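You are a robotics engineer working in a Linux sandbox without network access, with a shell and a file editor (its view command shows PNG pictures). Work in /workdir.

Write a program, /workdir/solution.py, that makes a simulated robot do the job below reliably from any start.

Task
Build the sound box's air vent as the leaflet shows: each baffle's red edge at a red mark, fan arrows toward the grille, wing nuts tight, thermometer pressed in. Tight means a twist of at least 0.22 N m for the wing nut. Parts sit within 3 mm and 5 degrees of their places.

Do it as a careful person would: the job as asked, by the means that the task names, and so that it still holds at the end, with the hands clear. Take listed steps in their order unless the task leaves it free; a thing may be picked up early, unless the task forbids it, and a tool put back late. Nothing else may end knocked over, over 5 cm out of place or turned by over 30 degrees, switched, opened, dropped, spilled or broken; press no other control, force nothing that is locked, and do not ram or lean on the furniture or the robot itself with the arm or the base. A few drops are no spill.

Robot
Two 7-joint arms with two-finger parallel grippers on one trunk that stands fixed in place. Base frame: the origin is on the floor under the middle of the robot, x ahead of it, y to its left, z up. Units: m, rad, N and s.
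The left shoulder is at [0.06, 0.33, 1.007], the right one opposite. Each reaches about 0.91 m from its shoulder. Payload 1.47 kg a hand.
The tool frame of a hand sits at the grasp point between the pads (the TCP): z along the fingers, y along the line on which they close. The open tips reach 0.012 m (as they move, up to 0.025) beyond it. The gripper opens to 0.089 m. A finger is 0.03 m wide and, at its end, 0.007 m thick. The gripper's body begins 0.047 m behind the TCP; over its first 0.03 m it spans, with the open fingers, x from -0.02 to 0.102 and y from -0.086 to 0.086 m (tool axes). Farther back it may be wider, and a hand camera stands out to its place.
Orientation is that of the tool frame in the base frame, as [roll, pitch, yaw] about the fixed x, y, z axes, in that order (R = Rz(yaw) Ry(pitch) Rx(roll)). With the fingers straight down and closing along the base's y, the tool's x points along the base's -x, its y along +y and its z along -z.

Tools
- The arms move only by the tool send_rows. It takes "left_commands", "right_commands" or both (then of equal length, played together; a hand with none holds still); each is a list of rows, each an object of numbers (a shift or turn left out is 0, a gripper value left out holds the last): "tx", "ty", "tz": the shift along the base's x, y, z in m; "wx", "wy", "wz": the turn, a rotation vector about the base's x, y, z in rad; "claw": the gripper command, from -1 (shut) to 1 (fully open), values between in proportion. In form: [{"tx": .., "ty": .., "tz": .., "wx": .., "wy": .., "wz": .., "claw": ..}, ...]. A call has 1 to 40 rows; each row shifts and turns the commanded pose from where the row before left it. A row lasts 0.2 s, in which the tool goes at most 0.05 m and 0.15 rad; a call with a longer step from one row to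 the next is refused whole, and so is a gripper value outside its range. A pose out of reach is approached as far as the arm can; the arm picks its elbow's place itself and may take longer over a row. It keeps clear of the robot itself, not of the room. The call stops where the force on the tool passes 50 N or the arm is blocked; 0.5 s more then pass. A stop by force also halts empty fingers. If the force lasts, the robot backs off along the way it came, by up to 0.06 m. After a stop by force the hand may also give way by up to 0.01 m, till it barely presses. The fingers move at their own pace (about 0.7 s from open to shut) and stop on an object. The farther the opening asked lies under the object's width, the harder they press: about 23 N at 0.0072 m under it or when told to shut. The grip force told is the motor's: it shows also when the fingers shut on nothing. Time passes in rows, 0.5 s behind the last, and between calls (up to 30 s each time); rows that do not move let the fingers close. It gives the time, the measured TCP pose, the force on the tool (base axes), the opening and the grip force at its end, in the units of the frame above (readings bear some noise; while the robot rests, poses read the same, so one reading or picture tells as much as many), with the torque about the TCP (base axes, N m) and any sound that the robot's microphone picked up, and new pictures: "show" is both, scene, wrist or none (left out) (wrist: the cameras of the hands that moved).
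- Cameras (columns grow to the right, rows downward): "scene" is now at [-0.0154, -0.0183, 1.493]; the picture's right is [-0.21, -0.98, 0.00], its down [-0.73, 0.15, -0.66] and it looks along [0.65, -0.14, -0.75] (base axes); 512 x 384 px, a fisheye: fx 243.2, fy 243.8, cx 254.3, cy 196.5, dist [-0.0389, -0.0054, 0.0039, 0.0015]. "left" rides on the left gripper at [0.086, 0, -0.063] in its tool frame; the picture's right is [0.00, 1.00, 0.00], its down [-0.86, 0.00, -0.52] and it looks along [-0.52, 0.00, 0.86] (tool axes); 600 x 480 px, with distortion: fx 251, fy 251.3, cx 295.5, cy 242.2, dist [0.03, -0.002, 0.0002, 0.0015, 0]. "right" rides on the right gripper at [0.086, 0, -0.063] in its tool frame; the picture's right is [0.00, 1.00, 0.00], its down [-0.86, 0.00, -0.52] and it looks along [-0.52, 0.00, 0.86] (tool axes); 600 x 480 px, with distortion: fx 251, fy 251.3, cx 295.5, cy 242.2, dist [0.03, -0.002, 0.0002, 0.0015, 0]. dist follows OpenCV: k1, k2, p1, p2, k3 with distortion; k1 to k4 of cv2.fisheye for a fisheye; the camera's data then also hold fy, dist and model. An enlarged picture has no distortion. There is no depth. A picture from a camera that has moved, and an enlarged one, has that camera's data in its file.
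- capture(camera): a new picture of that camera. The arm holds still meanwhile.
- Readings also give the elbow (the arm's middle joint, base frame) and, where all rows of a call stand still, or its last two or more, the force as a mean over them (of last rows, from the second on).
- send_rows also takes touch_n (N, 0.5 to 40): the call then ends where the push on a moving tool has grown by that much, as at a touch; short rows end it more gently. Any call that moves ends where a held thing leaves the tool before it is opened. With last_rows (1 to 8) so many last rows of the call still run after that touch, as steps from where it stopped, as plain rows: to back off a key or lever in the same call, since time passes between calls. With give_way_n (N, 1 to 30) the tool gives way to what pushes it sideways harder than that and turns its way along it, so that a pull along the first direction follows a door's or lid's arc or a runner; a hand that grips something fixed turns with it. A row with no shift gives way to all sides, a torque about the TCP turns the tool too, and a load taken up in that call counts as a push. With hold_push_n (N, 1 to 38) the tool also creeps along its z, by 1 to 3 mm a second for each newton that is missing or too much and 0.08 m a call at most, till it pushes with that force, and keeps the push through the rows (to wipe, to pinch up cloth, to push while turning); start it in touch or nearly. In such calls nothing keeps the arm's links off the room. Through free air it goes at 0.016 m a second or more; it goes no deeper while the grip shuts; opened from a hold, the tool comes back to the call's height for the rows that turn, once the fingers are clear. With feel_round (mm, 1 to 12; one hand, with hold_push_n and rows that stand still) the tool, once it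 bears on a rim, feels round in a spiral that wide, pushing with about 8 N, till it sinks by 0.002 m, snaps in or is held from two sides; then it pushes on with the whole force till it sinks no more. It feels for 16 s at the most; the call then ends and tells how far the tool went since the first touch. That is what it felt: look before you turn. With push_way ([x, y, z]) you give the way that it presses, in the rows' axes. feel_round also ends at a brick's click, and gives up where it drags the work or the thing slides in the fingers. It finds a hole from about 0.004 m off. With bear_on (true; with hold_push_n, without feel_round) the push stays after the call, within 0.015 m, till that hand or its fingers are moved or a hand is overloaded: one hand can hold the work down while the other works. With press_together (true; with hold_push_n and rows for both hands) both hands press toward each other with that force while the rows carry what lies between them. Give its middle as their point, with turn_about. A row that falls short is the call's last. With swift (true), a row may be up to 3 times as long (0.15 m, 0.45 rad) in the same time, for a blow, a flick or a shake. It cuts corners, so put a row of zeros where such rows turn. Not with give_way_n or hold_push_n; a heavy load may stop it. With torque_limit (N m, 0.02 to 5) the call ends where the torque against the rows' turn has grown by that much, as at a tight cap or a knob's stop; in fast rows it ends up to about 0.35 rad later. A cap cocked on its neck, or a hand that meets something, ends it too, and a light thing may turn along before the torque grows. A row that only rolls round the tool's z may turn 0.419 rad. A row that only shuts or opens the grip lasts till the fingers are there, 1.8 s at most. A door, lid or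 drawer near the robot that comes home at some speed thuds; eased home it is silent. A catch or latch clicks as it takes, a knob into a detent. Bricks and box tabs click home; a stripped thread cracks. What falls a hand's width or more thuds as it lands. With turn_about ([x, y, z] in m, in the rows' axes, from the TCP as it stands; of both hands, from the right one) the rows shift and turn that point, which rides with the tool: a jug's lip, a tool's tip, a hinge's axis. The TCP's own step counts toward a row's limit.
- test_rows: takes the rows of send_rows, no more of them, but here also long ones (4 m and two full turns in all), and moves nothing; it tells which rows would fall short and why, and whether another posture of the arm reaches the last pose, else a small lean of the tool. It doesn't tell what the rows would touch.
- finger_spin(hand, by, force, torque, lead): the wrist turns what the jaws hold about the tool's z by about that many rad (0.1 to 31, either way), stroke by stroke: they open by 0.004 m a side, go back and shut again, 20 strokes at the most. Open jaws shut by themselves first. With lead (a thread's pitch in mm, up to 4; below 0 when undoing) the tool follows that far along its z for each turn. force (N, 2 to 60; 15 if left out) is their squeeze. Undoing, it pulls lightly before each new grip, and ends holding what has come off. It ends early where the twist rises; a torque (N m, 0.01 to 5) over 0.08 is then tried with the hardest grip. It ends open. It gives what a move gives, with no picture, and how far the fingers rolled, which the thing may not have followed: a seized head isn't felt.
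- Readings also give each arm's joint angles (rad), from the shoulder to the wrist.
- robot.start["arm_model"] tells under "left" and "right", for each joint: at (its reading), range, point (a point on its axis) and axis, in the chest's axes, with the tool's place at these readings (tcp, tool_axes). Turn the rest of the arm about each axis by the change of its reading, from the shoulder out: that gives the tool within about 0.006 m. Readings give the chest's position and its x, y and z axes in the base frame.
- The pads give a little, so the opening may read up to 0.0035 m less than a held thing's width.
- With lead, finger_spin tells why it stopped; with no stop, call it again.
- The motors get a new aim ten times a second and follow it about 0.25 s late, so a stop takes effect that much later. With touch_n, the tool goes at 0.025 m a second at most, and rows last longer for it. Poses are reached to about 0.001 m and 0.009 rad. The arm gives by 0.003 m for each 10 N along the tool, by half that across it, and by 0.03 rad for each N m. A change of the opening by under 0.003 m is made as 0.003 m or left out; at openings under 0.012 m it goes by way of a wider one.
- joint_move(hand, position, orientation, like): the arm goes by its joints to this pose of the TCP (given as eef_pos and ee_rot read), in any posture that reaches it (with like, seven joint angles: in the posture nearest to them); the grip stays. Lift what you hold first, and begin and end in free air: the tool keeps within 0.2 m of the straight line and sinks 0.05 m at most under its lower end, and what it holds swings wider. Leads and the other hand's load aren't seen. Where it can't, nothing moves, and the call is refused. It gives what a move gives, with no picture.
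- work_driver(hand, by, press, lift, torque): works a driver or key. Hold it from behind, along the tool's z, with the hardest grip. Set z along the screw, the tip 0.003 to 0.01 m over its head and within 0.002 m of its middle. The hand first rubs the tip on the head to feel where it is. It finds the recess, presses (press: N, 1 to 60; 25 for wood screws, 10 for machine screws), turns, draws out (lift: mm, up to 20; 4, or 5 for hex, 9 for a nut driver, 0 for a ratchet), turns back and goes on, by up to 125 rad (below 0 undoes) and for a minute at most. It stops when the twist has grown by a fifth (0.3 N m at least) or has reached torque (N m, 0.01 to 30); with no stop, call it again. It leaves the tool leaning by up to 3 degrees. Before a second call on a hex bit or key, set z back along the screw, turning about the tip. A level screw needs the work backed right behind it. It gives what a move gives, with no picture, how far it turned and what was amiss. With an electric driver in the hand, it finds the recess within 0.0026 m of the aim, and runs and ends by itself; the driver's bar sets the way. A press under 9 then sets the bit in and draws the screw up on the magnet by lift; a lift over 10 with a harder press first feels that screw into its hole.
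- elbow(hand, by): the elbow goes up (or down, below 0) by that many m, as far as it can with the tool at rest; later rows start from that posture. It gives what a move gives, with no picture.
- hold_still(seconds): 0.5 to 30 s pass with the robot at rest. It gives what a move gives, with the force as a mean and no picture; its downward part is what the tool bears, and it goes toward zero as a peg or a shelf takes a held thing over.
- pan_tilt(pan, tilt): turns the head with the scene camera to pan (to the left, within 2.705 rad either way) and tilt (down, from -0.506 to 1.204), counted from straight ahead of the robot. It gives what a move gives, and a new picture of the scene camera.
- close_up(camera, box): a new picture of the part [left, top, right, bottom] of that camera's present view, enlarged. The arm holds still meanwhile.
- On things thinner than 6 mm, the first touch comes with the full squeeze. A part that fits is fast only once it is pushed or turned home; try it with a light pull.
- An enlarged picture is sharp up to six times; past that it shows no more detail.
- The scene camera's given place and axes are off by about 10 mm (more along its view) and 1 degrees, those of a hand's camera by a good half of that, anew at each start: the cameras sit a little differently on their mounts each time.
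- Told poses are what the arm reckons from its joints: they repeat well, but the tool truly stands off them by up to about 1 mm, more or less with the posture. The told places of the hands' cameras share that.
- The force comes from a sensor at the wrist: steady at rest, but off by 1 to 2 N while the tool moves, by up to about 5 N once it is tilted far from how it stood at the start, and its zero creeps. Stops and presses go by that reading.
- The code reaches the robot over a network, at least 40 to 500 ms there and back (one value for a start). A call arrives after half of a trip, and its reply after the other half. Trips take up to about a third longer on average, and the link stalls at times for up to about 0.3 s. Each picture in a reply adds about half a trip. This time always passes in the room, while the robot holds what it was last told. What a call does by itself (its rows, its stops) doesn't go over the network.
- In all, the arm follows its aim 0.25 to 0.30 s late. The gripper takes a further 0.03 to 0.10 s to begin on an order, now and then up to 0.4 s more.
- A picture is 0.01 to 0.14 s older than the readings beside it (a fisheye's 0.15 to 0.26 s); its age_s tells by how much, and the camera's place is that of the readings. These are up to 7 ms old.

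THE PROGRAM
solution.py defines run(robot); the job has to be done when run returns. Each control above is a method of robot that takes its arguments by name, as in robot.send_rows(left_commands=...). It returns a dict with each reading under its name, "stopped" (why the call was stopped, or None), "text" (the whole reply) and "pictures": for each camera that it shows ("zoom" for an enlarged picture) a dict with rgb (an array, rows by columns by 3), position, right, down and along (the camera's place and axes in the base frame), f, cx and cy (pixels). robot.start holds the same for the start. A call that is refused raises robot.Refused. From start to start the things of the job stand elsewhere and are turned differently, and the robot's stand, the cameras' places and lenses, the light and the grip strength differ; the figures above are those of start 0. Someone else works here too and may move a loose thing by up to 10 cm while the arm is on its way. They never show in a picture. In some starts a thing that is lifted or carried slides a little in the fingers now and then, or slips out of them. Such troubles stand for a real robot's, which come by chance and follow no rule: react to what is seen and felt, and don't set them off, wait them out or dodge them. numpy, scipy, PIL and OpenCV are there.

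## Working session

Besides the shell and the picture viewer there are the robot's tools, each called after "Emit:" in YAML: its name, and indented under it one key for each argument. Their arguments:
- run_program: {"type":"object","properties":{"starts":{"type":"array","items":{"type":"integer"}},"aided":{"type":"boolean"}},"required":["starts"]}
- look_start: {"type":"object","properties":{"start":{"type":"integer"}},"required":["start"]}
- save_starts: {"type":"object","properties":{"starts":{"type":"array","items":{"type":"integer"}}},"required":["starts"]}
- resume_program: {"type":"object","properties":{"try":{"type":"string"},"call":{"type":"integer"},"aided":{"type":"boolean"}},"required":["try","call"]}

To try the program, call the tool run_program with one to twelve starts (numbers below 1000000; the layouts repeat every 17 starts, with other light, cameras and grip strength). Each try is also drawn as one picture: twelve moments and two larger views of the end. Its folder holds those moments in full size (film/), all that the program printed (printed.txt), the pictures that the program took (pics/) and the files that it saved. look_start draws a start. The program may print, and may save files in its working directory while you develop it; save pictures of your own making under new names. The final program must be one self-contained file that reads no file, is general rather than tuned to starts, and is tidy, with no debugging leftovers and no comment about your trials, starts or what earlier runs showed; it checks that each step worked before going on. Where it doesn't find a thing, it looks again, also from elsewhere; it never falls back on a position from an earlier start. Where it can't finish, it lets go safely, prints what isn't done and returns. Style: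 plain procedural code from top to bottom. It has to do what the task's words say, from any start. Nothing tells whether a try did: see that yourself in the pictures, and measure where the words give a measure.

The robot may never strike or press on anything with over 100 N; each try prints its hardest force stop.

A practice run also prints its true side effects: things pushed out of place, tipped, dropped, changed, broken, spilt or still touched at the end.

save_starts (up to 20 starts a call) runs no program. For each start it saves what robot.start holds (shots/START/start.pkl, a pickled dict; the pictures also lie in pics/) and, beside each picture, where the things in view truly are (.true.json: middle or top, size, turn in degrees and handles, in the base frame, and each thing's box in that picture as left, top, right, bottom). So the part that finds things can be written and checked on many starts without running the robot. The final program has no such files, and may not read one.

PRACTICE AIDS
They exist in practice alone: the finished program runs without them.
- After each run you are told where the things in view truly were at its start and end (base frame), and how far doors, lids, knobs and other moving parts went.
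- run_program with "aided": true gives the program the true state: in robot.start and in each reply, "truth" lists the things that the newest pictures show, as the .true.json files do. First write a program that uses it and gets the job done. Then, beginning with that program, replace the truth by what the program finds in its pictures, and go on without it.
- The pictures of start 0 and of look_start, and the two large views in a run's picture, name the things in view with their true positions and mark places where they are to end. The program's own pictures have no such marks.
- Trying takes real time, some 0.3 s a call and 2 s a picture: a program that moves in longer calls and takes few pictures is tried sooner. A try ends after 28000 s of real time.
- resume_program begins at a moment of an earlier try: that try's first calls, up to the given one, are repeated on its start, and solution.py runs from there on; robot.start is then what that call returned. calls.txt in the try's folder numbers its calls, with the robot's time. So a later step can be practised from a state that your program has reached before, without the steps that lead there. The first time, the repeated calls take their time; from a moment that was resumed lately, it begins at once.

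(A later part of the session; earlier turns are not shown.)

Emit:
run_program:
  starts: [130,131,132,133,134,135,136]
  aided: false

```text
start 130: the program ran to its end; ended at 947 s after 539 calls; force stops 0; side effects: none; picture: runs/047_start130/film.png
truly, at the start (base frame, m): plywood duct middle [0.632, -0.06, 0.79], turned -78.0 degrees; green grille middle [0.53, -0.38, 0.781], turned -90.0 degrees; fan middle [0.528, -0.583, 0.776], turned -157.0 degrees; baffle board middle [0.483, 0.384, 0.781], turned -98.0 degrees; baffle board middle [0.476, 0.335, 0.781], turned -98.0 degrees; baffle board middle [0.469, 0.285, 0.781], turned -98.0 degrees; baffle board middle [0.462, 0.236, 0.781], turned -98.0 degrees; dust filter middle [0.53, -0.32, 0.781], turned -90.0 degrees; duct lid middle [0.454, -0.033, 0.746], turned -87.0 degrees; wing nut middle [0.643, -0.321, 0.799], turned 0.0 degrees; wing nut middle [0.643, -0.376, 0.799], turned 0.0 degrees; dial thermometer middle [0.746, -0.401, 0.742], turned 85.0 degrees; baffle holder middle [0.472, 0.31, 0.741], turned -98.0 degrees
truly, at the end (base frame, m): plywood duct middle [0.632, -0.059, 0.79], turned -78.0 degrees; baffle board middle [0.63, -0.052, 0.786], turned 102.0 degrees; baffle board middle [0.641, -0.098, 0.786], turned -78.0 degrees; baffle board middle [0.622, -0.004, 0.786], turned -78.0 degrees; baffle board middle [0.65, -0.145, 0.786], turned 102.0 degrees; dust filter middle [0.661, -0.192, 0.786], turned -78.0 degrees; duct lid middle [0.633, -0.06, 0.851], turned -78.0 degrees; wing nut middle [0.594, 0.124, 0.853], turned -169.0 degrees; wing nut middle [0.67, -0.242, 0.853], turned -114.0 degrees; dial thermometer middle [0.617, 0.019, 0.823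], turned -63.0 degrees
The air vent is built.

start 131: the program ran to its end; ended at 1213 s after 676 calls; force stops 0; side effects: none; picture: runs/047_start131/film.png
truly, at the start (base frame, m): plywood duct middle [0.63, -0.056, 0.79], turned -92.0 degrees; green grille middle [0.546, -0.385, 0.781], turned -88.0 degrees; fan middle [0.43, -0.358, 0.776], turned -161.0 degrees; baffle board middle [0.571, 0.369, 0.781], turned -92.0 degrees; baffle board middle [0.569, 0.319, 0.781], turned -92.0 degrees; baffle board middle [0.567, 0.269, 0.781], turned -92.0 degrees; baffle board middle [0.565, 0.219, 0.781], turned -92.0 degrees; dust filter middle [0.544, -0.325, 0.781], turned -88.0 degrees; duct lid middle [0.484, -0.027, 0.746], turned -88.0 degrees; wing nut middle [0.667, -0.311, 0.799], turned 21.0 degrees; wing nut middle [0.687, -0.363, 0.799], turned 21.0 degrees; dial thermometer middle [0.73, -0.474, 0.742], turned 108.0 degrees; baffle holder middle [0.568, 0.294, 0.741], turned -92.0 degrees
truly, at the end (base frame, m): plywood duct middle [0.629, -0.058, 0.79], turned -93.0 degrees; green grille middle [0.636, 0.092, 0.786], turned -93.0 degrees; fan middle [0.636, 0.051, 0.785], turned -93.0 degrees; baffle board middle [0.632, -0.002, 0.786], turned -93.0 degrees; baffle board middle [0.625, -0.145, 0.786], turned 87.0 degrees; baffle board middle [0.629, -0.049, 0.786], turned 87.0 degrees; baffle board middle [0.627, -0.097, 0.786], turned -92.0 degrees; dust filter middle [0.623, -0.193, 0.786], turned -93.0 degrees; duct lid middle [0.629, -0.058, 0.851], turned -92.0 degrees; wing nut middle [0.637, 0.129, 0.853], turned 63.0 degrees; wing nut middle [0.621, -0.244, 0.853], turned 81.0 degrees; dial thermometer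 middle [0.633, 0.022, 0.823], turned 101.0 degrees
Trouble: the wing nut does not sit in its place
The air vent is built.

start 132: the program ran to its end; ended at 977 s after 518 calls; force stops 0; side effects: none; picture: runs/047_start132/film.png
truly, at the start (base frame, m): plywood duct middle [0.634, -0.161, 0.79], turned -94.0 degrees; green grille middle [0.467, -0.491, 0.781], turned -85.0 degrees; fan middle [0.431, -0.614, 0.776], turned -94.0 degrees; baffle board middle [0.589, 0.283, 0.781], turned -70.0 degrees; baffle board middle [0.607, 0.236, 0.781], turned -70.0 degrees; baffle board middle [0.624, 0.189, 0.781], turned -70.0 degrees; baffle board middle [0.641, 0.142, 0.781], turned -70.0 degrees; dust filter middle [0.462, -0.431, 0.781], turned -85.0 degrees; duct lid middle [0.459, -0.149, 0.746], turned -87.0 degrees; wing nut middle [0.654, -0.411, 0.799], turned -1.0 degrees; wing nut middle [0.652, -0.466, 0.799], turned -1.0 degrees; dial thermometer middle [0.648, -0.586, 0.742], turned 117.0 degrees; fan holder middle [0.468, -0.496, 0.741], turned -85.0 degrees; baffle holder middle [0.615, 0.213, 0.741], turned -70.0 degrees
truly, at the end (base frame, m): plywood duct middle [0.635, -0.161, 0.79], turned -94.0 degrees; baffle board middle [0.64, -0.105, 0.786], turned -94.0 degrees; baffle board middle [0.636, -0.153, 0.786], turned 87.0 degrees; baffle board middle [0.633, -0.201, 0.786], turned -94.0 degrees; baffle board middle [0.629, -0.248, 0.786], turned 87.0 degrees; dust filter middle [0.627, -0.296, 0.786], turned -94.0 degrees; duct lid middle [0.636, -0.161, 0.851], turned -94.0 degrees; wing nut middle [0.648, 0.026, 0.853], turned 176.0 degrees; wing nut middle [0.623, -0.347, 0.853], turned 62.0 degrees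; dial thermometer middle [0.641, -0.081, 0.823], turned 106.0 degrees; fan holder middle [0.468, -0.496, 0.741], turned -85.0 degrees
The air vent is built.

start 133: the program ran to its end; ended at 1197 s after 567 calls; force stops 0; side effects: none; picture: runs/047_start133/film.png
truly, at the start (base frame, m): plywood duct middle [0.642, -0.043, 0.79], turned 79.0 degrees; green grille middle [0.555, -0.377, 0.781], turned -88.0 degrees; fan middle [0.457, -0.508, 0.776], turned 70.0 degrees; baffle board middle [0.603, 0.367, 0.781], turned -91.0 degrees; baffle board middle [0.602, 0.317, 0.781], turned -91.0 degrees; baffle board middle [0.601, 0.267, 0.781], turned -91.0 degrees; baffle board middle [0.601, 0.217, 0.781], turned -91.0 degrees; dust filter middle [0.553, -0.317, 0.781], turned -88.0 degrees; duct lid middle [0.451, -0.03, 0.746], turned 97.0 degrees; wing nut middle [0.692, -0.35, 0.799], turned -6.0 degrees; wing nut middle [0.686, -0.405, 0.799], turned -6.0 degrees; dial thermometer middle [0.787, -0.519, 0.769], turned 32.0 degrees; baffle holder middle [0.602, 0.292, 0.741], turned -91.0 degrees; fan holder middle [0.555, -0.382, 0.741], turned -88.0 degrees
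truly, at the end (base frame, m): plywood duct middle [0.643, -0.043, 0.79], turned 79.0 degrees; green grille middle [0.614, -0.19, 0.786], turned -101.0 degrees; fan middle [0.623, -0.149, 0.785], turned 79.0 degrees; baffle board middle [0.632, -0.098, 0.786], turned 78.0 degrees; baffle board middle [0.651, -0.004, 0.786], turned 79.0 degrees; baffle board middle [0.643, -0.05, 0.786], turned -101.0 degrees; baffle board middle [0.661, 0.043, 0.786], turned -102.0 degrees; duct lid middle [0.644, -0.043, 0.851], turned 79.0 degrees; wing nut middle [0.606, -0.226, 0.853], turned -134.0 degrees; wing nut middle [0.68, 0.14, 0.853], turned -106.0 degrees; dial thermometer middle [0.628, -0.121, 0.823], turned 44.0 degrees
The air vent is built.

start 134: the program ran to its end; ended at 1048 s after 512 calls; force stops 0; side effects: none; picture: runs/047_start134/film.png
truly, at the start (base frame, m): plywood duct middle [0.601, -0.109, 0.79], turned -79.0 degrees; green grille middle [0.45, -0.451, 0.781], turned -76.0 degrees; fan middle [0.466, -0.514, 0.78], turned 104.0 degrees; baffle board middle [0.511, 0.324, 0.781], turned -87.0 degrees; baffle board middle [0.514, 0.274, 0.781], turned -87.0 degrees; baffle board middle [0.516, 0.224, 0.781], turned -87.0 degrees; baffle board middle [0.519, 0.174, 0.781], turned -87.0 degrees; dust filter middle [0.435, -0.392, 0.781], turned -76.0 degrees; duct lid middle [0.393, -0.124, 0.746], turned -92.0 degrees; wing nut middle [0.59, -0.367, 0.799], turned 5.0 degrees; wing nut middle [0.594, -0.422, 0.799], turned 5.0 degrees; dial thermometer middle [0.829, -0.493, 0.742], turned -149.0 degrees; baffle holder middle [0.515, 0.249, 0.741], turned -87.0 degrees; fan holder middle [0.451, -0.455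, 0.741], turned -76.0 degrees; wing nut holder middle [0.595, -0.427, 0.762], turned -85.0 degrees
truly, at the end (base frame, m): plywood duct middle [0.601, -0.11, 0.79], turned -79.0 degrees; baffle board middle [0.609, -0.149, 0.786], turned -79.0 degrees; baffle board middle [0.591, -0.055, 0.786], turned -79.0 degrees; baffle board middle [0.6, -0.103, 0.786], turned 101.0 degrees; baffle board middle [0.619, -0.196, 0.786], turned 101.0 degrees; dust filter middle [0.628, -0.243, 0.786], turned -79.0 degrees; duct lid middle [0.602, -0.111, 0.851], turned -79.0 degrees; wing nut middle [0.637, -0.294, 0.853], turned -117.0 degrees; wing nut middle [0.566, 0.074, 0.853], turned -143.0 degrees; dial thermometer middle [0.587, -0.032, 0.823], turned -138.0 degrees; fan holder middle [0.451, -0.455, 0.741], turned -76.0 degrees
The air vent is built.

start 135: the program ran to its end; ended at 1007 s after 519 calls; force stops 0; side effects: none; picture: runs/047_start135/film.png
truly, at the start (base frame, m): plywood duct middle [0.586, -0.137, 0.79], turned -87.0 degrees; green grille middle [0.353, -0.479, 0.781], turned -90.0 degrees; fan middle [0.353, -0.544, 0.78], turned 90.0 degrees; baffle board middle [0.57, 0.274, 0.781], turned -127.0 degrees; baffle board middle [0.54, 0.234, 0.781], turned -127.0 degrees; baffle board middle [0.509, 0.194, 0.781], turned -127.0 degrees; baffle board middle [0.479, 0.154, 0.781], turned -127.0 degrees; dust filter middle [0.353, -0.419, 0.781], turned -90.0 degrees; duct lid middle [0.389, -0.122, 0.746], turned -95.0 degrees; wing nut middle [0.589, -0.413, 0.799], turned -2.0 degrees; wing nut middle [0.587, -0.468, 0.799], turned -2.0 degrees; dial thermometer middle [0.702, -0.59, 0.742], turned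 -50.0 degrees; baffle holder middle [0.525, 0.214, 0.741], turned -127.0 degrees
truly, at the end (base frame, m): plywood duct middle [0.586, -0.137, 0.79], turned -87.0 degrees; baffle board middle [0.586, -0.13, 0.786], turned 93.0 degrees; baffle board middle [0.585, -0.081, 0.786], turned -87.0 degrees; baffle board middle [0.588, -0.177, 0.786], turned -87.0 degrees; baffle board middle [0.59, -0.225, 0.786], turned 93.0 degrees; dust filter middle [0.593, -0.273, 0.786], turned -88.0 degrees; duct lid middle [0.586, -0.136, 0.851], turned -88.0 degrees; wing nut middle [0.595, -0.324, 0.853], turned -122.0 degrees; wing nut middle [0.578, 0.05, 0.853], turned 122.0 degrees; dial thermometer middle [0.583, -0.057, 0.823], turned -160.0 degrees; fan holder middle [0.353, -0.483, 0.741], turned -90.0 degrees; wing nut holder middle [0.587, -0.473, 0.762], turned -92.0 degrees
The air vent is built.

start 136: the program ran to its end; ended at 1166 s after 567 calls; force stops 0; side effects: none; picture: runs/047_start136/film.png
truly, at the start (base frame, m): plywood duct middle [0.694, -0.141, 0.79], turned -92.0 degrees; green grille middle [0.573, -0.469, 0.781], turned -91.0 degrees; fan middle [0.554, -0.638, 0.776], turned 155.0 degrees; baffle board middle [0.607, 0.282, 0.781], turned -119.0 degrees; baffle board middle [0.583, 0.238, 0.781], turned -119.0 degrees; baffle board middle [0.559, 0.195, 0.781], turned -119.0 degrees; baffle board middle [0.535, 0.151, 0.781], turned -119.0 degrees; dust filter middle [0.573, -0.409, 0.781], turned -91.0 degrees; duct lid middle [0.536, -0.136, 0.746], turned -94.0 degrees; wing nut middle [0.794, -0.401, 0.799], turned -11.0 degrees; wing nut middle [0.783, -0.455, 0.799], turned -11.0 degrees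; dial thermometer middle [0.674, -0.64, 0.742], turned 171.0 degrees; baffle holder middle [0.571, 0.216, 0.741], turned -119.0 degrees; fan holder middle [0.573, -0.474, 0.741], turned -91.0 degrees
truly, at the end (base frame, m): plywood duct middle [0.679, -0.132, 0.79], turned -89.0 degrees; baffle board middle [0.68, -0.172, 0.786], turned -89.0 degrees; baffle board middle [0.679, -0.076, 0.786], turned -89.0 degrees; baffle board middle [0.679, -0.124, 0.786], turned 91.0 degrees; baffle board middle [0.681, -0.22, 0.786], turned 91.0 degrees; dust filter middle [0.683, -0.267, 0.786], turned -89.0 degrees; duct lid middle [0.679, -0.131, 0.851], turned -89.0 degrees; wing nut middle [0.684, -0.319, 0.853], turned 59.0 degrees; wing nut middle [0.675, 0.055, 0.853], turned 119.0 degrees; dial thermometer middle [0.678, -0.051, 0.823], turned 97.0 degrees; fan holder middle [0.573, -0.474, 0.741], turned -91.0 degrees
The air vent is built.
```

```bash
cd /workdir; cat tools/ends.py; echo -----; cat tools/inside.py; echo -----; cat tools/mont.py; echo ----; ls runs/047_start136; cat runs/047_start131/printed.txt
```

```text
import sys, numpy as np
# lines: start | duct x y yaw | baffles (x y z yaw)*4 | filter | lid | nuts | thermometer
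for line in open(sys.argv[1]):
    f = line.split('|')
    if len(f) < 7: continue
    dx, dy, yaw = map(float, f[1].split())
    a = np.radians(yaw + 180); R = np.array([[np.cos(a), np.sin(a)], [-np.sin(a), np.cos(a)]])
    worst, wy, notes = 0, 0, []
    want = {2: [(-88, 786, 180), (-40, 786, 0), (8, 786, 180), (56, 786, 0)], 3: [(-136, 786, 'h')], 4: [(0, 851, 0)], 5: [(-187, 853, None), (187, 853, None)], 6: [(80, 823, None)]}
    for k, seats in want.items():
        for x, y, z, t in np.array(f[k].split(), float).reshape(-1, 4):
            p = R @ [x - dx, y - dy]
            s = min(seats, key=lambda s: abs(s[0] - p[0]))
            worst = max(worst, np.linalg.norm([p[0] - s[0], p[1], z - s[1]]))
            if s[2] == 'h': wy = max(wy, abs((t - yaw + 90) % 180 - 90))
            elif s[2] is not None: wy = max(wy, abs((t - yaw - s[2] + 180) % 360 - 180))
    print(f[0], 'worst %.1f mm, %.0f deg' % (worst, wy))
-----
import sys, glob, json, numpy as np, cv2
# inside.py RUN ends.txt : top view of the open duct from the last scene zoom that shows it without lid
rows = []
for line in open(sys.argv[2]):
    f = line.split('|'); s = f[0]; dx, dy, yaw = map(float, f[1].split())
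    a = np.radians(yaw + 180)
    gx, gy = np.meshgrid(np.arange(205, -205, -0.65), np.arange(-62, 62, 0.65))
    P = np.stack([dx + gx * np.cos(a) - gy * np.sin(a), dy + gx * np.sin(a) + gy * np.cos(a), np.full(gx.shape, 833.0)], -1) / 1000
    best = None
    for j in sorted(glob.glob('runs/%s_start%s/pics/*_zoom.json' % (sys.argv[1], s))):
        c = json.load(open(j))
        if c['position'][2] < 1.4: continue
        d = P - c['position']; z = d @ c['along']
        u = (c['cx'] + c['f'] * (d @ c['right']) / z).astype('f4'); v = (c['cy'] + c['f'] * (d @ c['down']) / z).astype('f4')
        im = cv2.imread(j[:-5] + '.png')
        if u.min() < -20 or v.min() < -20 or u.max() > im.shape[1] + 20 or v.max() > im.shape[0] + 20: continue
        x0, x1, y0, y1 = [int(t) for t in (max(u.min() - 25, 0), u.max() + 25, max(v.min() - 35, 0), v.max() + 45)]
        o = cv2.remap(im, u, v, cv2.INTER_LINEAR).astype(int)
        red = ((o[..., 2] > 1.9 * o[..., 1]) & (o[..., 2] > 70))[20:-20].sum()
        if best is None or red >= best[0]: best = (red, im[y0:y1, x0:x1], j)
    t = cv2.resize(best[1], (560, 200), interpolation=cv2.INTER_CUBIC)
    cv2.putText(t, s + ' ' + best[2][-13:-10], (4, 18), 0, 0.6, (0, 255, 255), 2)
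    rows.append(t)
if len(rows) % 2: rows.append(0 * rows[0])
cv2.imwrite('pics/m.png', np.vstack([np.hstack(rows[k:k + 2]) for k in range(0, len(rows), 2)]))
-----
import sys,cv2,numpy as np
# usage: mont.py out cols size files...
out,cols,size=sys.argv[1],int(sys.argv[2]),int(sys.argv[3])
ims=[]
for f in sys.argv[4:]:
    im=cv2.imread(f); s=size/max(im.shape[:2]); im=cv2.resize(im,None,fx=s,fy=s,interpolation=cv2.INTER_CUBIC if s>1 else cv2.INTER_AREA)
    cv2.putText(im,f.split('/')[-1][:-4],(3,14),0,0.5,(0,255,255),1)
    ims.append(im)
H=max(i.shape[0] for i in ims);W=max(i.shape[1] for i in ims)
rows=(len(ims)+cols-1)//cols
M=np.zeros((rows*H,cols*W,3),np.uint8)
for k,i in enumerate(ims): M[k//cols*H:k//cols*H+i.shape[0],k%cols*W:k%cols*W+i.shape[1]]=i
cv2.imwrite(out,M)
----
calls.txt
film
film.png
pics
printed.txt
solution.py
Trouble: the wing nut does not sit in its place
The air vent is built.
```

View /workdir/runs/047_start136/film.png

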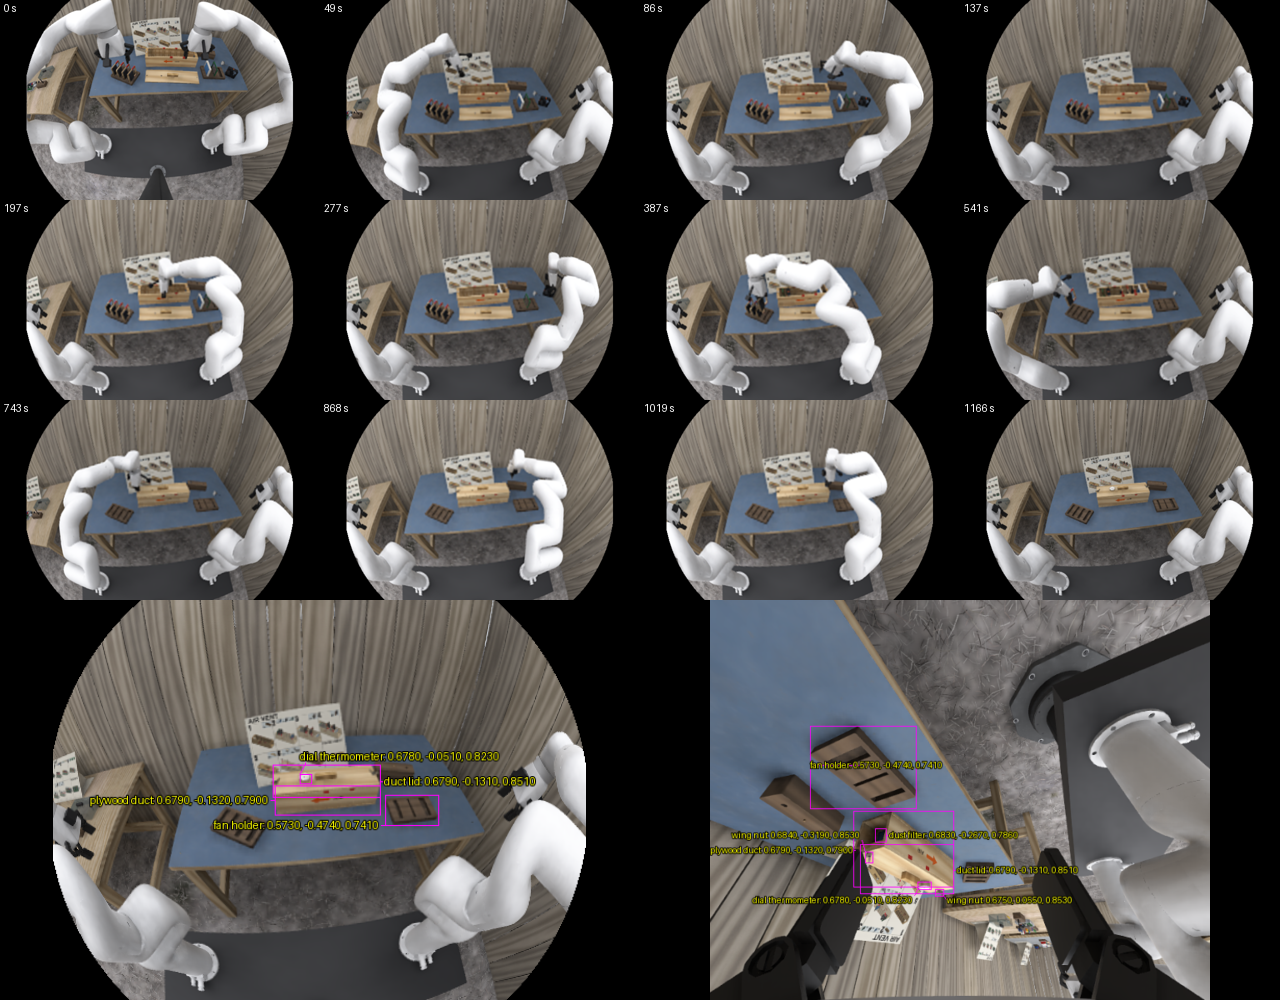

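View /workdir/runs/047_start131/film.png

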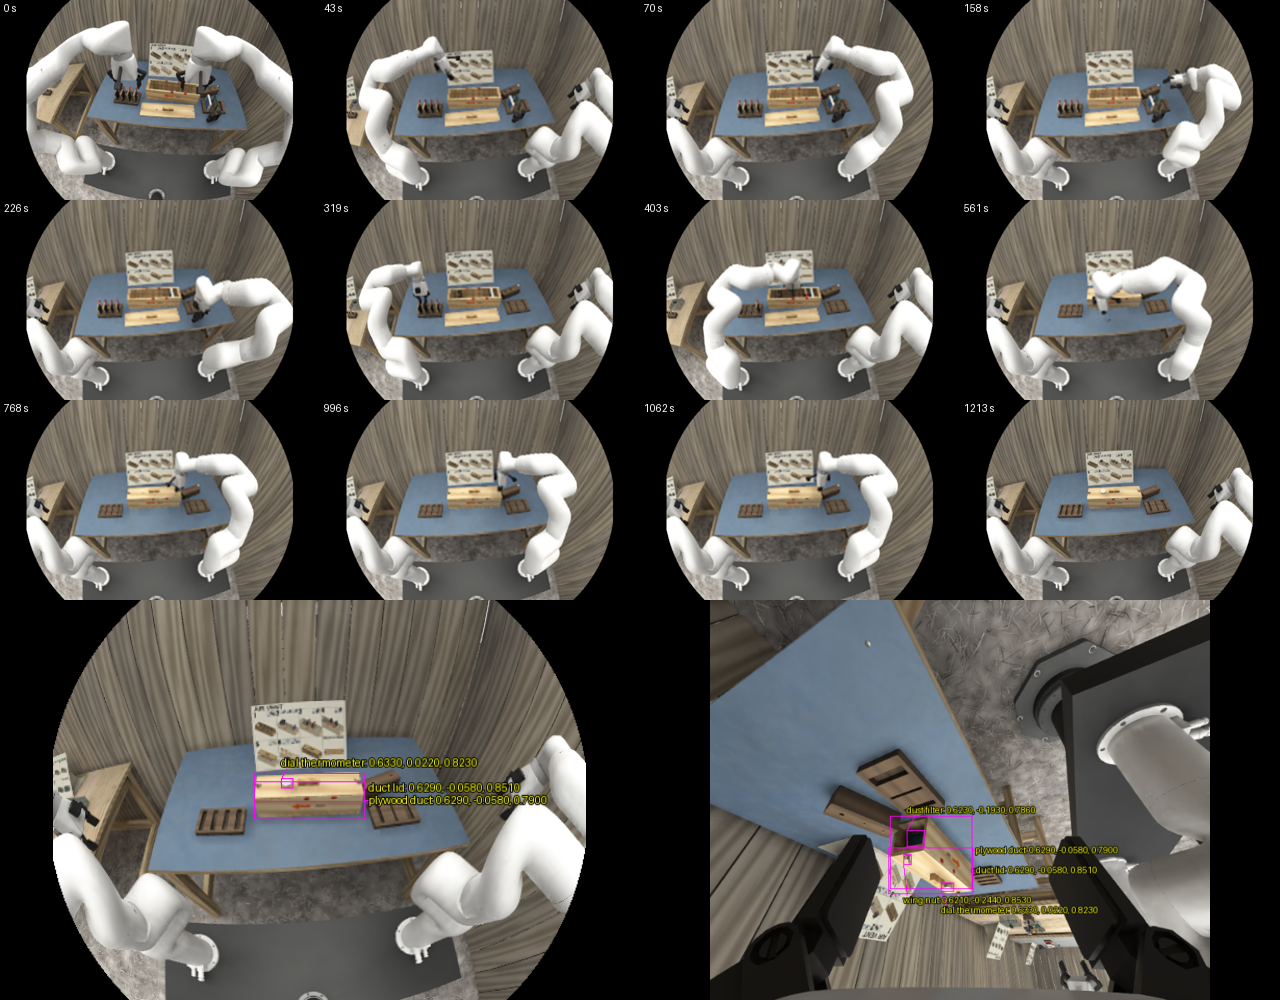

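```bash
cd /workdir && cat > /tmp/ends47.txt <<'EOF'
130|632 -59 -78|630 -52 786 102 641 -98 786 -78 622 -4 786 -78 650 -145 786 102|661 -192 786 -78|633 -60 851 -78|594 124 853 0 670 -242 853 0|617 19 823 0
131|629 -58 -92.6|632 -2 786 -93 625 -145 786 87 629 -49 786 87 627 -97 786 -92|623 -193 786 -93|629 -58 851 -92|637 129 853 0 621 -244 853 0|633 22 823 0
132|635 -161 -94|640 -105 786 -94 636 -153 786 87 633 -201 786 -94 629 -248 786 87|627 -296 786 -94|636 -161 851 -94|648 26 853 0 623 -347 853 0|641 -81 823 0
133|643 -43 79|632 -98 786 78 651 -4 786 79 643 -50 786 -101 661 43 786 -102||644 -43 851 79|606 -226 853 0 680 140 853 0|628 -121 823 0
134|601 -110 -79|609 -149 786 -79 591 -55 786 -79 600 -103 786 101 619 -196 786 101|628 -243 786 -79|602 -111 851 -79|637 -294 853 0 566 74 853 0|587 -32 823 0
135|586 -137 -87|586 -130 786 93 585 -81 786 -87 588 -177 786 -87 590 -225 786 93|593 -273 786 -88|586 -136 851 -88|595 -324 853 0 578 50 853 0|583 -57 823 0
136|679 -132 -89|680 -172 786 -89 679 -76 786 -89 679 -124 786 91 681 -220 786 91|683 -267 786 -89|679 -131 851 -89|684 -319 853 0 675 55 853 0|678 -51 823 0
EOF
python3 tools/ends.py /tmp/ends47.txt; python3 tools/inside.py 047 /tmp/ends47.txt; for s in 130 131 132 133 134 135 136; do echo "== $s: $(cat runs/047_start$s/printed.txt | tr '\n' ';')"; done; head -5 runs/047_start136/calls.txt; echo ...; awk 'NR>=330' runs/047_start136/calls.txt | cut -c1-170 | head -250
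```

```text
130 worst 1.7 mm, 0 deg
131 worst 1.1 mm, 1 deg
132 worst 1.6 mm, 1 deg
133 worst 1.7 mm, 1 deg
134 worst 1.4 mm, 0 deg
135 worst 1.9 mm, 1 deg
136 worst 1.9 mm, 0 deg
== 130: The air vent is built.;
== 131: Trouble: the wing nut does not sit in its place;The air vent is built.;
== 132: The air vent is built.;
== 133: The air vent is built.;
== 134: The air vent is built.;
== 135: The air vent is built.;
== 136: The air vent is built.;
1 4.8 s joint_move
2 6.2 s hold_still
3 11.1 s joint_move
4 12.4 s hold_still
5 13.9 s pan_tilt
...
330 683.2 s joint_move
331 685.3 s joint_move
332 686.6 s hold_still
333 687.0 s close_up
334 688.8 s send_rows
335 690.7 s send_rows
336 691.0 s close_up
337 694.0 s send_rows
338 694.3 s close_up
339 696.4 s send_rows
340 699.4 s send_rows
341 701.7 s send_rows
342 703.2 s send_rows
343 704.7 s send_rows
344 706.0 s send_rows
345 707.9 s send_rows
346 709.0 s joint_move
347 710.3 s hold_still
348 711.6 s send_rows
349 713.1 s joint_move
350 714.4 s hold_still
351 714.7 s close_up
352 717.0 s send_rows
353 720.5 s send_rows
354 722.2 s send_rows
355 723.3 s send_rows
356 725.5 s send_rows
357 727.4 s send_rows
358 730.1 s send_rows
359 731.8 s send_rows
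360 734.5 s send_rows
361 736.0 s send_rows
362 738.8 s send_rows
363 740.5 s send_rows
364 743.2 s send_rows
365 744.8 s send_rows
366 747.6 s send_rows
367 749.0 s send_rows
368 752.2 s send_rows
369 753.7 s send_rows
370 756.4 s send_rows
371 757.9 s send_rows
372 761.0 s send_rows
373 762.4 s send_rows
374 765.1 s send_rows
375 766.6 s send_rows
376 769.7 s send_rows
377 771.3 s send_rows
378 773.9 s send_rows
379 775.4 s send_rows
380 778.1 s send_rows
381 779.6 s send_rows
382 782.4 s send_rows
383 783.9 s send_rows
384 786.6 s send_rows
385 788.1 s send_rows
386 790.8 s send_rows
387 792.3 s send_rows
388 795.0 s send_rows
389 796.5 s send_rows
390 799.2 s send_rows
391 800.7 s send_rows
392 803.4 s send_rows
393 804.9 s send_rows
394 807.6 s send_rows
395 809.1 s send_rows
396 811.8 s send_rows
397 813.3 s send_rows
398 816.0 s send_rows
399 817.5 s send_rows
400 819.6 s send_rows
401 821.3 s send_rows
402 823.0 s send_rows
403 824.6 s send_rows
404 826.4 s send_rows
405 828.1 s send_rows
406 829.9 s send_rows
407 831.5 s send_rows
408 833.3 s send_rows
409 834.6 s send_rows
410 836.5 s send_rows
411 836.9 s close_up
412 841.9 s joint_move
413 844.6 s joint_move
414 845.9 s hold_still
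415 848.4 s send_rows
416 850.1 s send_rows
417 852.6 s joint_move
418 854.3 s joint_move
419 855.6 s hold_still
420 855.9 s close_up
421 859.1 s send_rows
422 862.6 s send_rows
423 864.1 s send_rows
424 866.6 s send_rows
425 868.1 s send_rows
426 870.4 s joint_move
427 874.8 s joint_move
428 876.4 s joint_move
429 877.8 s hold_still
430 880.3 s send_rows
431 883.6 s send_rows
432 885.3 s send_rows
433 887.5 s send_rows
434 888.8 s joint_move
435 890.2 s hold_still
436 891.5 s send_rows
437 896.4 s joint_move
438 897.7 s joint_move
439 899.0 s hold_still
440 899.4 s close_up
441 902.9 s send_rows
442 906.4 s send_rows
443 908.3 s send_rows
444 910.8 s send_rows
445 912.4 s send_rows
446 913.7 s joint_move
447 916.3 s joint_move
448 918.4 s joint_move
449 919.7 s hold_still
450 920.1 s close_up
451 921.9 s send_rows
452 924.6 s send_rows
453 925.0 s close_up
454 927.9 s send_rows
455 928.2 s close_up
456 929.7 s send_rows
457 932.6 s send_rows
458 934.7 s send_rows
459 936.2 s send_rows
460 937.6 s send_rows
461 939.0 s send_rows
462 941.1 s send_rows
463 942.3 s joint_move
464 943.6 s hold_still
465 944.9 s send_rows
466 946.3 s joint_move
467 947.6 s hold_still
468 947.9 s close_up
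469 950.9 s send_rows
470 954.4 s send_rows
471 955.9 s send_rows
472 957.0 s send_rows
473 959.6 s send_rows
474 961.2 s send_rows
475 963.9 s send_rows
476 965.4 s send_rows
477 968.1 s send_rows
478 969.6 s send_rows
479 972.3 s send_rows
480 974.0 s send_rows
481 976.7 s send_rows
482 978.2 s send_rows
483 980.9 s send_rows
484 982.4 s send_rows
485 985.0 s send_rows
486 986.5 s send_rows
487 989.3 s send_rows
488 990.8 s send_rows
489 993.5 s send_rows
490 995.0 s send_rows
491 997.8 s send_rows
492 999.2 s send_rows
493 1002.0 s send_rows
494 1003.5 s send_rows
495 1006.2 s send_rows
496 1007.7 s send_rows
497 1010.4 s send_rows
498 1011.9 s send_rows
499 1014.6 s send_rows
500 1016.2 s send_rows
501 1018.9 s send_rows
502 1020.4 s send_rows
503 1023.2 s send_rows
504 1024.7 s send_rows
505 1027.4 s send_rows
506 1028.9 s send_rows
507 1031.6 s send_rows
508 1033.1 s send_rows
509 1035.8 s send_rows
510 1037.3 s send_rows
511 1040.0 s send_rows
512 1041.5 s send_rows
513 1045.4 s send_rows
514 1046.9 s send_rows
515 1049.5 s send_rows
516 1051.0 s send_rows
517 1052.2 s send_rows
518 1053.9 s send_rows
519 1055.6 s send_rows
520 1057.3 s send_rows
521 1059.0 s send_rows
522 1060.7 s send_rows
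523 1062.4 s send_rows
524 1064.1 s send_rows
525 1065.8 s send_rows
526 1067.7 s send_rows
527 1069.8 s send_rows
528 1070.1 s close_up
529 1072.8 s joint_move
530 1074.1 s hold_still
531 1075.5 s send_rows
532 1077.1 s joint_move
533 1081.5 s joint_move
534 1082.9 s hold_still
535 1083.2 s close_up
536 1088.8 s send_rows
537 1092.3 s send_rows
538 1093.8 s send_rows
539 1096.3 s send_rows
540 1097.9 s send_rows
541 1100.2 s joint_move
542 1107.1 s joint_move
543 1108.3 s joint_move
544 1109.6 s hold_still
545 1109.9 s close_up
546 1110.9 s close_up
547 1111.4 s close_up
548 1112.0 s close_up
549 1122.8 s send_rows
550 1128.2 s send_rows
551 1129.6 s send_rows
552 1131.7 s send_rows
553 1133.0 s joint_move
554 1134.3 s hold_still
555 1135.8 s send_rows
556 1142.0 s joint_move
557 1143.3 s hold_still
558 1147.5 s send_rows
559 1154.4 s send_rows
560 1155.7 s send_rows
561 1157.4 s send_rows
562 1157.7 s close_up
563 1160.3 s joint_move
564 1162.3 s joint_move
565 1163.6 s hold_still
566 1164.7 s joint_move
567 1166.0 s hold_still
```

```bash
cd /workdir && grep -n "^def " solution.py | sed -n 100,180p
```

```text
1158:def fallen_stances(name):
1175:def note(name, T):
1184:def sample(layer, view, T, half, pitch):
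1190:def fan_vote(T, view):
1206:def bars_vote(T, view):
1214:def right_way_round(name, T, views):
1223:def follow(name, view, mm=5.0):
1237:def take_stock(names, view):
1251:def views_of(spot, half):
1263:def credit(name, T, views):
1271:def best_find(name, views):
1291:def look_for(name):
1316:def survey():
1326:def find_duct(view):
1336:def calibrate(attempt):
1374:def symmetries(name):
1381:def grasps_of(name):
1423:def waypoints(at, back, lift):
1427:def grasp_cost(hand, name, T, grasps, width, back, lift):
1444:def failures_at(poses):
1449:def pick_cost(name, at):
1455:def grasp_options(name, place, base, seats, lift, ways=None):
1471:def best_option(options):
1484:def open_spots(name):
1492:def resting_places(name):
1513:def pose_of(base):
1517:def settled(name, T):
1522:def can_meet(plan, onward):
1533:def routes_by(name, rests, seats, lift):
1550:def lift_out(name):
1566:def choose_route(names, seats, lift):
1582:def go_near(hand, poses, higher=0.0):
1590:def holds(hand, width):
1594:def close_on(plan):
1613:def take_hold(plan):
1633:def check_hold(plan):
1638:def let_go(plan):
1645:def hand_pose(plan, height=0.0):
1650:def bring(plan):
1662:def sight_duct(plan):
1676:def sight_load(plan):
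1694:def lower(plan):
1703:def put_down(plan, within=14 * MM):
1715:def hand_over(plan):
1730:def empty_hands():
1749:def riders_on(name):
1755:def slide(name, goals):
1771:def make_room(name, point):
1786:def reach_for(name, point, leans, step=np.zeros(3)):
1807:def drag_out(name):
1835:def fetch(names, seats, lift):
1863:def is_at(name, seat, within, lever=0.0):
1867:def confirm(name, hand, seat):
1875:def stud_stretch(poses):
1881:def draw_duct_near():
1894:def put_in(names, seats, lift):
1904:def put_in_plate(names, x, yaws):
1908:def put_on_lid():
1915:def wrist_angle(hand):
1919:def roll(hand, angle, sink=0.0, **options):
1924:def sight_stud(plan):
1937:def caught(hand):
1945:def find_thread(plan):
1961:def pull_tight(hand):
1970:def run_down(plan):
1988:def nut_seat(name, x, z):
1993:def next_stud():
2003:def screw_on_nut():
2020:def press_in_thermometer():
2040:def tidy_up():
2057:def start_afresh(attempt):
2069:def persist(step, arguments, tries=10):
2090:def stand_back():
2098:def run(robot):
```

```bash
cd /workdir && sed -n 1860,2108p solution.py
```

```text
# ---------------------------------------------------------------- the job

def is_at(name, seat, within, lever=0.0):
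    return name in PLACE and min(apart(T, PLACE["duct"] @ seat, lever) for T in PLACE[name] @ symmetries(name)) < within


def confirm(name, hand, seat):
    """Checks that a part that was let go sits in its seat, and counts it as built in."""
    PLACE[name] = PLACE["duct"] @ seat
    if not follow(name, close_view(hand, around(name, 0.015)), 1.5) or not is_at(name, seat, 4.5 * MM, 0.01):
        raise Trouble("the %s does not sit in its place" % kind(name))
    BUILT[name] = seat


def stud_stretch(poses):
    """How far an upright hand has to stretch for the farther stud, with the duct at each of the poses."""
    return np.max([np.min([stretch_needed(hand, poses @ shift(x * MM, 0, 0.187) @ pointing_down(0.0)) for hand in HANDS], 0)
                   for x in STUDS], 0)


def draw_duct_near():
    """Slides the duct a little toward the robot, if a stud is too far off for turning a nut on it."""
    if "lid" in BUILT or stud_stretch(PLACE["duct"]) < 0.624:
        return
    steps = np.array(list(itertools.product(np.arange(-0.14, 0.001, 0.005), np.arange(-0.06, 0.061, 0.01), [0], [0], [0],
                                            np.radians(np.arange(-16, 17, 2)))))
    goals = nudge(PLACE["duct"], steps[np.argsort(np.linalg.norm(steps * [1, 1, 1, 0, 0, 0.2], axis=1))])
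    if not slide("duct", goals[stud_stretch(goals) < 0.615][:400]):
        raise Trouble("there is no room to draw the duct within reach")
    if not follow("duct", close_view("scene", around("duct", 0.02))) or stud_stretch(PLACE["duct"]) > 0.624:
        raise Trouble("the duct did not come along")


def put_in(names, seats, lift):
    for name, seat in itertools.product(names, seats):
        if is_at(name, seat, 3 * MM, 0.01):
            BUILT[name] = seat
            return
    plan = fetch(names, seats, lift)
    put_down(plan, 3 * MM)
    confirm(plan["name"], plan["hand"], plan["seat"])


def put_in_plate(names, x, yaws):
    put_in(names, shift(x * MM, 0, (9 + PLATES[kind(names[0])][1]) * MM) @ turn("z", yaws), 0.105)


def put_on_lid():
    put_in(["lid"], shift(z=[0.105]), 0.03)
    SHAPES["duct"] = shape("closed duct")
    for name in BUILT:
        del PLACE[name]


def wrist_angle(hand):
    return joints(hand)[6] * joint_signs(hand)[6]


def roll(hand, angle, sink=0.0, **options):
    """Turns the upright hand clockwise, as seen from above."""
    return send(hand, rows_for(np.array([0, 0, -sink, 0, 0, -angle]), sweep=0.4) + [STILL], **options)


def sight_stud(plan):
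    """Where a stud's top is, by two pictures half a turn of the wrist apart."""
    sight_duct(plan)
    hand, stud, views = plan["hand"], PLACE["duct"] @ plan["seat"], []
    glide(hand, hand_pose(plan, plan["lift"]))
    first = wrist_angle(hand)
    for angle in (np.pi / 2, -np.pi / 2):
        roll(hand, angle - wrist_angle(hand))
        views.append(close_view(hand, around("stud", 0.01, stud)))
    roll(hand, first - wrist_angle(hand))
    return fit("stud", stud, views, play((1.5, 1.5, 1.0), 0))[0]


def caught(hand):
    """Whether the held nut stays on its stud under a light pull."""
    height = tool(hand)[2, 3]
    if not send(hand, [{"tz": 0.5 * MM}] * 8 + [STILL], touch_n=2):
        send(hand, [{"tz": 1.2 * MM}, STILL, STILL])
    return tool(hand)[2, 3] < height + 0.25 * MM


def find_thread(plan):
    """Sets the held nut on its stud, in wider and wider rings round where that was seen."""
    hand, stud = plan["hand"], sight_stud(plan)
    at = shift(*(stud - AIM[hand] @ HELD[hand][1])[:3, 3]) @ AIM[hand]
    for radius, count in ((0.0, 1), (1.1, 4), (2.2, 8), (3.6, 12)):
        for angle in spread(0, 2 * np.pi, 2 * np.pi / count):
            spot = at @ shift(radius * MM * np.cos(angle), radius * MM * np.sin(angle))
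            if glide(hand, shift(z=4 * MM) @ spot, 0.003, touch_n=4) and glide(hand, shift(z=-6 * MM) @ spot, 0.001, touch_n=3):
                raise Trouble("the wing nut went past its stud")
            check_hold(plan)
            at[2, 3] = tool(hand)[2, 3]
            if caught(hand):
                return
    raise Trouble("the wing nut does not find its stud")


def pull_tight(hand):
    """Turns on slowly. Tells whether the twist has grown well past what counts as tight."""
    for _ in range(16):
        send(hand, [{"wz": -0.03}] * 2 + [STILL] * 2)
        if NOW[hand + "_wrist_torque"][2] > 0.35:
            return True
    return False


def run_down(plan):
    """Turns a nut down its stud by half turns of the wrist till it is tight."""
    hand, seated = plan["hand"], TABLE + 0.114 + plan["grasp"][2, 3]
    plan["fast"] = True
    send(hand, [{"tz": -1.5 * MM}])
    height = tool(hand)[2, 3]
    for _ in range(24):
        if wrist_angle(hand) > 1.0:
            height = np.clip(height - 0.35 * MM, seated + 1.5 * MM, seated + 7 * MM)
            jaws(hand, 0.048)
            roll(hand, -np.pi, tool(hand)[2, 3] - height)
            jaws(hand, 0.0)
            check_hold(plan)
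        if not roll(hand, np.pi / 2 - wrist_angle(hand), 0.4 * MM, torque_limit=0.12) and pull_tight(hand):
            return
    raise Trouble("the wing nut does not get tight")


def nut_seat(name, x, z):
    """A place on a stud, with the heading that a nut has now."""
    return shift(x * MM, 0, z * MM) @ turn("z", heading(PLACE[name][:, 0]) - heading(PLACE["duct"][:, 0]))


def next_stud():
    """A stud on which a nut has been started, and that nut; else the free stud farthest from the loose nuts."""
    free = [x for x in STUDS if not any(name in BUILT and is_at(name, shift(x * MM, 0, 0.12), 0.02) for name in NUTS)]
    loose = [name for name in NUTS if name not in BUILT]
    for x, name in itertools.product(free, loose):
        if is_at(name, shift(x * MM, 0, 0.12), 8 * MM):
            return x, name
    return max(free, key=lambda x: apart(PLACE["duct"] @ shift(x * MM), PLACE[loose[0]], 0.0)), None


def screw_on_nut():
    x, name = next_stud()
    if not name:
        plan = fetch(NUTS, shift(x * MM, 0, 0.12) @ turn("z", np.arange(0, 360, 30)), 0.03)
        find_thread(plan)
        let_go(plan)
        name = plan["name"]
        PLACE[name] = PLACE["duct"] @ nut_seat(name, x, 119.5)
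    both_wings = [(shift(z=36.5 * MM) @ pointing_down(np.array([0.0, 180.0])), 3 * MM, 17 * MM, 0.0)]
    plan = best_option(grasp_options(name, PLACE[name], None, [PLACE[name]], 0.0, both_wings))
    if not plan or not take_hold(plan):
        raise Trouble("the wing nut on the stud could not be gripped")
    run_down(plan)
    let_go(plan)
    confirm(name, plan["hand"], nut_seat(name, x, 114))


def press_in_thermometer():
    seat = shift(THERMOMETER_HOLE * MM, 0, 0.126)
    if not is_at("thermometer", seat, 8 * MM):
        put_down(fetch(["thermometer"], shift(z=7 * MM) @ seat @ turn("z", np.arange(0, 360, 30)), 0.065))
    PLACE["thermometer"] = PLACE["duct"] @ seat
    hand, at = reach_for("thermometer", PLACE["thermometer"][:3, 3] + 6 * MM * UP, [0, 5, 10, 15])
    if not hand:
        raise Trouble("no hand reaches the thermometer's dial")
    glide(hand, shift(z=-3 * MM) @ at, 0.002, touch_n=3)
    pressed = abs(tool(hand)[2, 3] - at[2, 3] - 3 * MM) < 5.5 * MM
    if pressed:
        send(hand, [STILL] * 30, hold_push_n=30, push_way=[0, 0, -1])
        pressed = "snap" in str(NOW.get("heard")) or (force(hand)[2] > 25 and tool(hand)[2, 3] < at[2, 3] + 3.5 * MM)
    glide(hand, shift(z=LIFT) @ at)
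    jaws(hand, 0.089)
    if not pressed:
        raise Trouble("the thermometer did not go home")
    confirm("thermometer", hand, seat)


def tidy_up():
    """Slides back what was moved aside."""
    for name in list(HOME):
        if name not in PLACE or not slide(name, [HOME[name]]):
            raise Trouble("the %s does not go back" % name)
        del HOME[name]


STEPS = ([("the %s is not in its slot" % name, put_in_plate, ([name], x, [0.0] if name == "fan" else [0.0, 180.0]))
          for name, x in SLOTS.items()]
         + [("a baffle is not in its slot", put_in_plate, (BAFFLES, x, [90.0 - 90.0 * wall])) for x, wall in RED_MARKS]
         + [("the lid is not on", put_on_lid, ())]
         + [("a wing nut is not tight", screw_on_nut, ())] * len(STUDS)
         + [("the thermometer is not pressed in", press_in_thermometer, ()),
            ("what was slid aside may not be back in its place", tidy_up, ())])


def start_afresh(attempt):
    """Frees the hands and looks at everything anew."""
    empty_hands()
    plan = NOW.pop("plan", None)
    if plan and plan["name"] in PLACE:
        FAILED.append(plan["from"] @ plan["grasp"])
        DOUBT.setdefault(plan["name"], middle_of(plan["name"]))
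    if not NOW.get("calibrated"):
        calibrate(attempt)
    survey()


def persist(step, arguments, tries=10):
    """Does a step, and after trouble tries it again. Tells whether it is done."""
    for attempt in range(tries):
        try:
            if attempt or not PLACE:
                start_afresh(attempt)
            else:
                tidy_up()
            for name in PARTS:
                if name not in BUILT and (name in DOUBT or name not in PLACE):
                    look_for(name)
            draw_duct_near()
            step(*arguments)
            return True
        except (Trouble, NOW["robot"].Refused) as trouble:
            print("Trouble:", trouble)
            if isinstance(trouble, Lost) and attempt > 1:
                break
    return False


def stand_back():
    for step, arguments in [(empty_hands, ())] * 2 + [(park, (hand,)) for hand in HANDS]:
        try:
            step(*arguments)
        except (Trouble, NOW["robot"].Refused) as trouble:
            print("Trouble:", trouble)


def run(robot):
    NOW.update(robot.start, robot=robot)
    LENS.update(robot.start["pictures"])
    MOUNT["scene"] = np.eye(4)
    for hand in HANDS:
        AIM[hand], MOUNT[hand] = tool(hand), inverse(tool(hand)) @ told_pose(LENS[hand])
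    left = list(STEPS)
    while left and persist(*left[0][1:]):
        left.pop(0)
    stand_back()
    print("Not done: " + "; ".join(text for text, _, _ in left) if left else "The air vent is built.")
```

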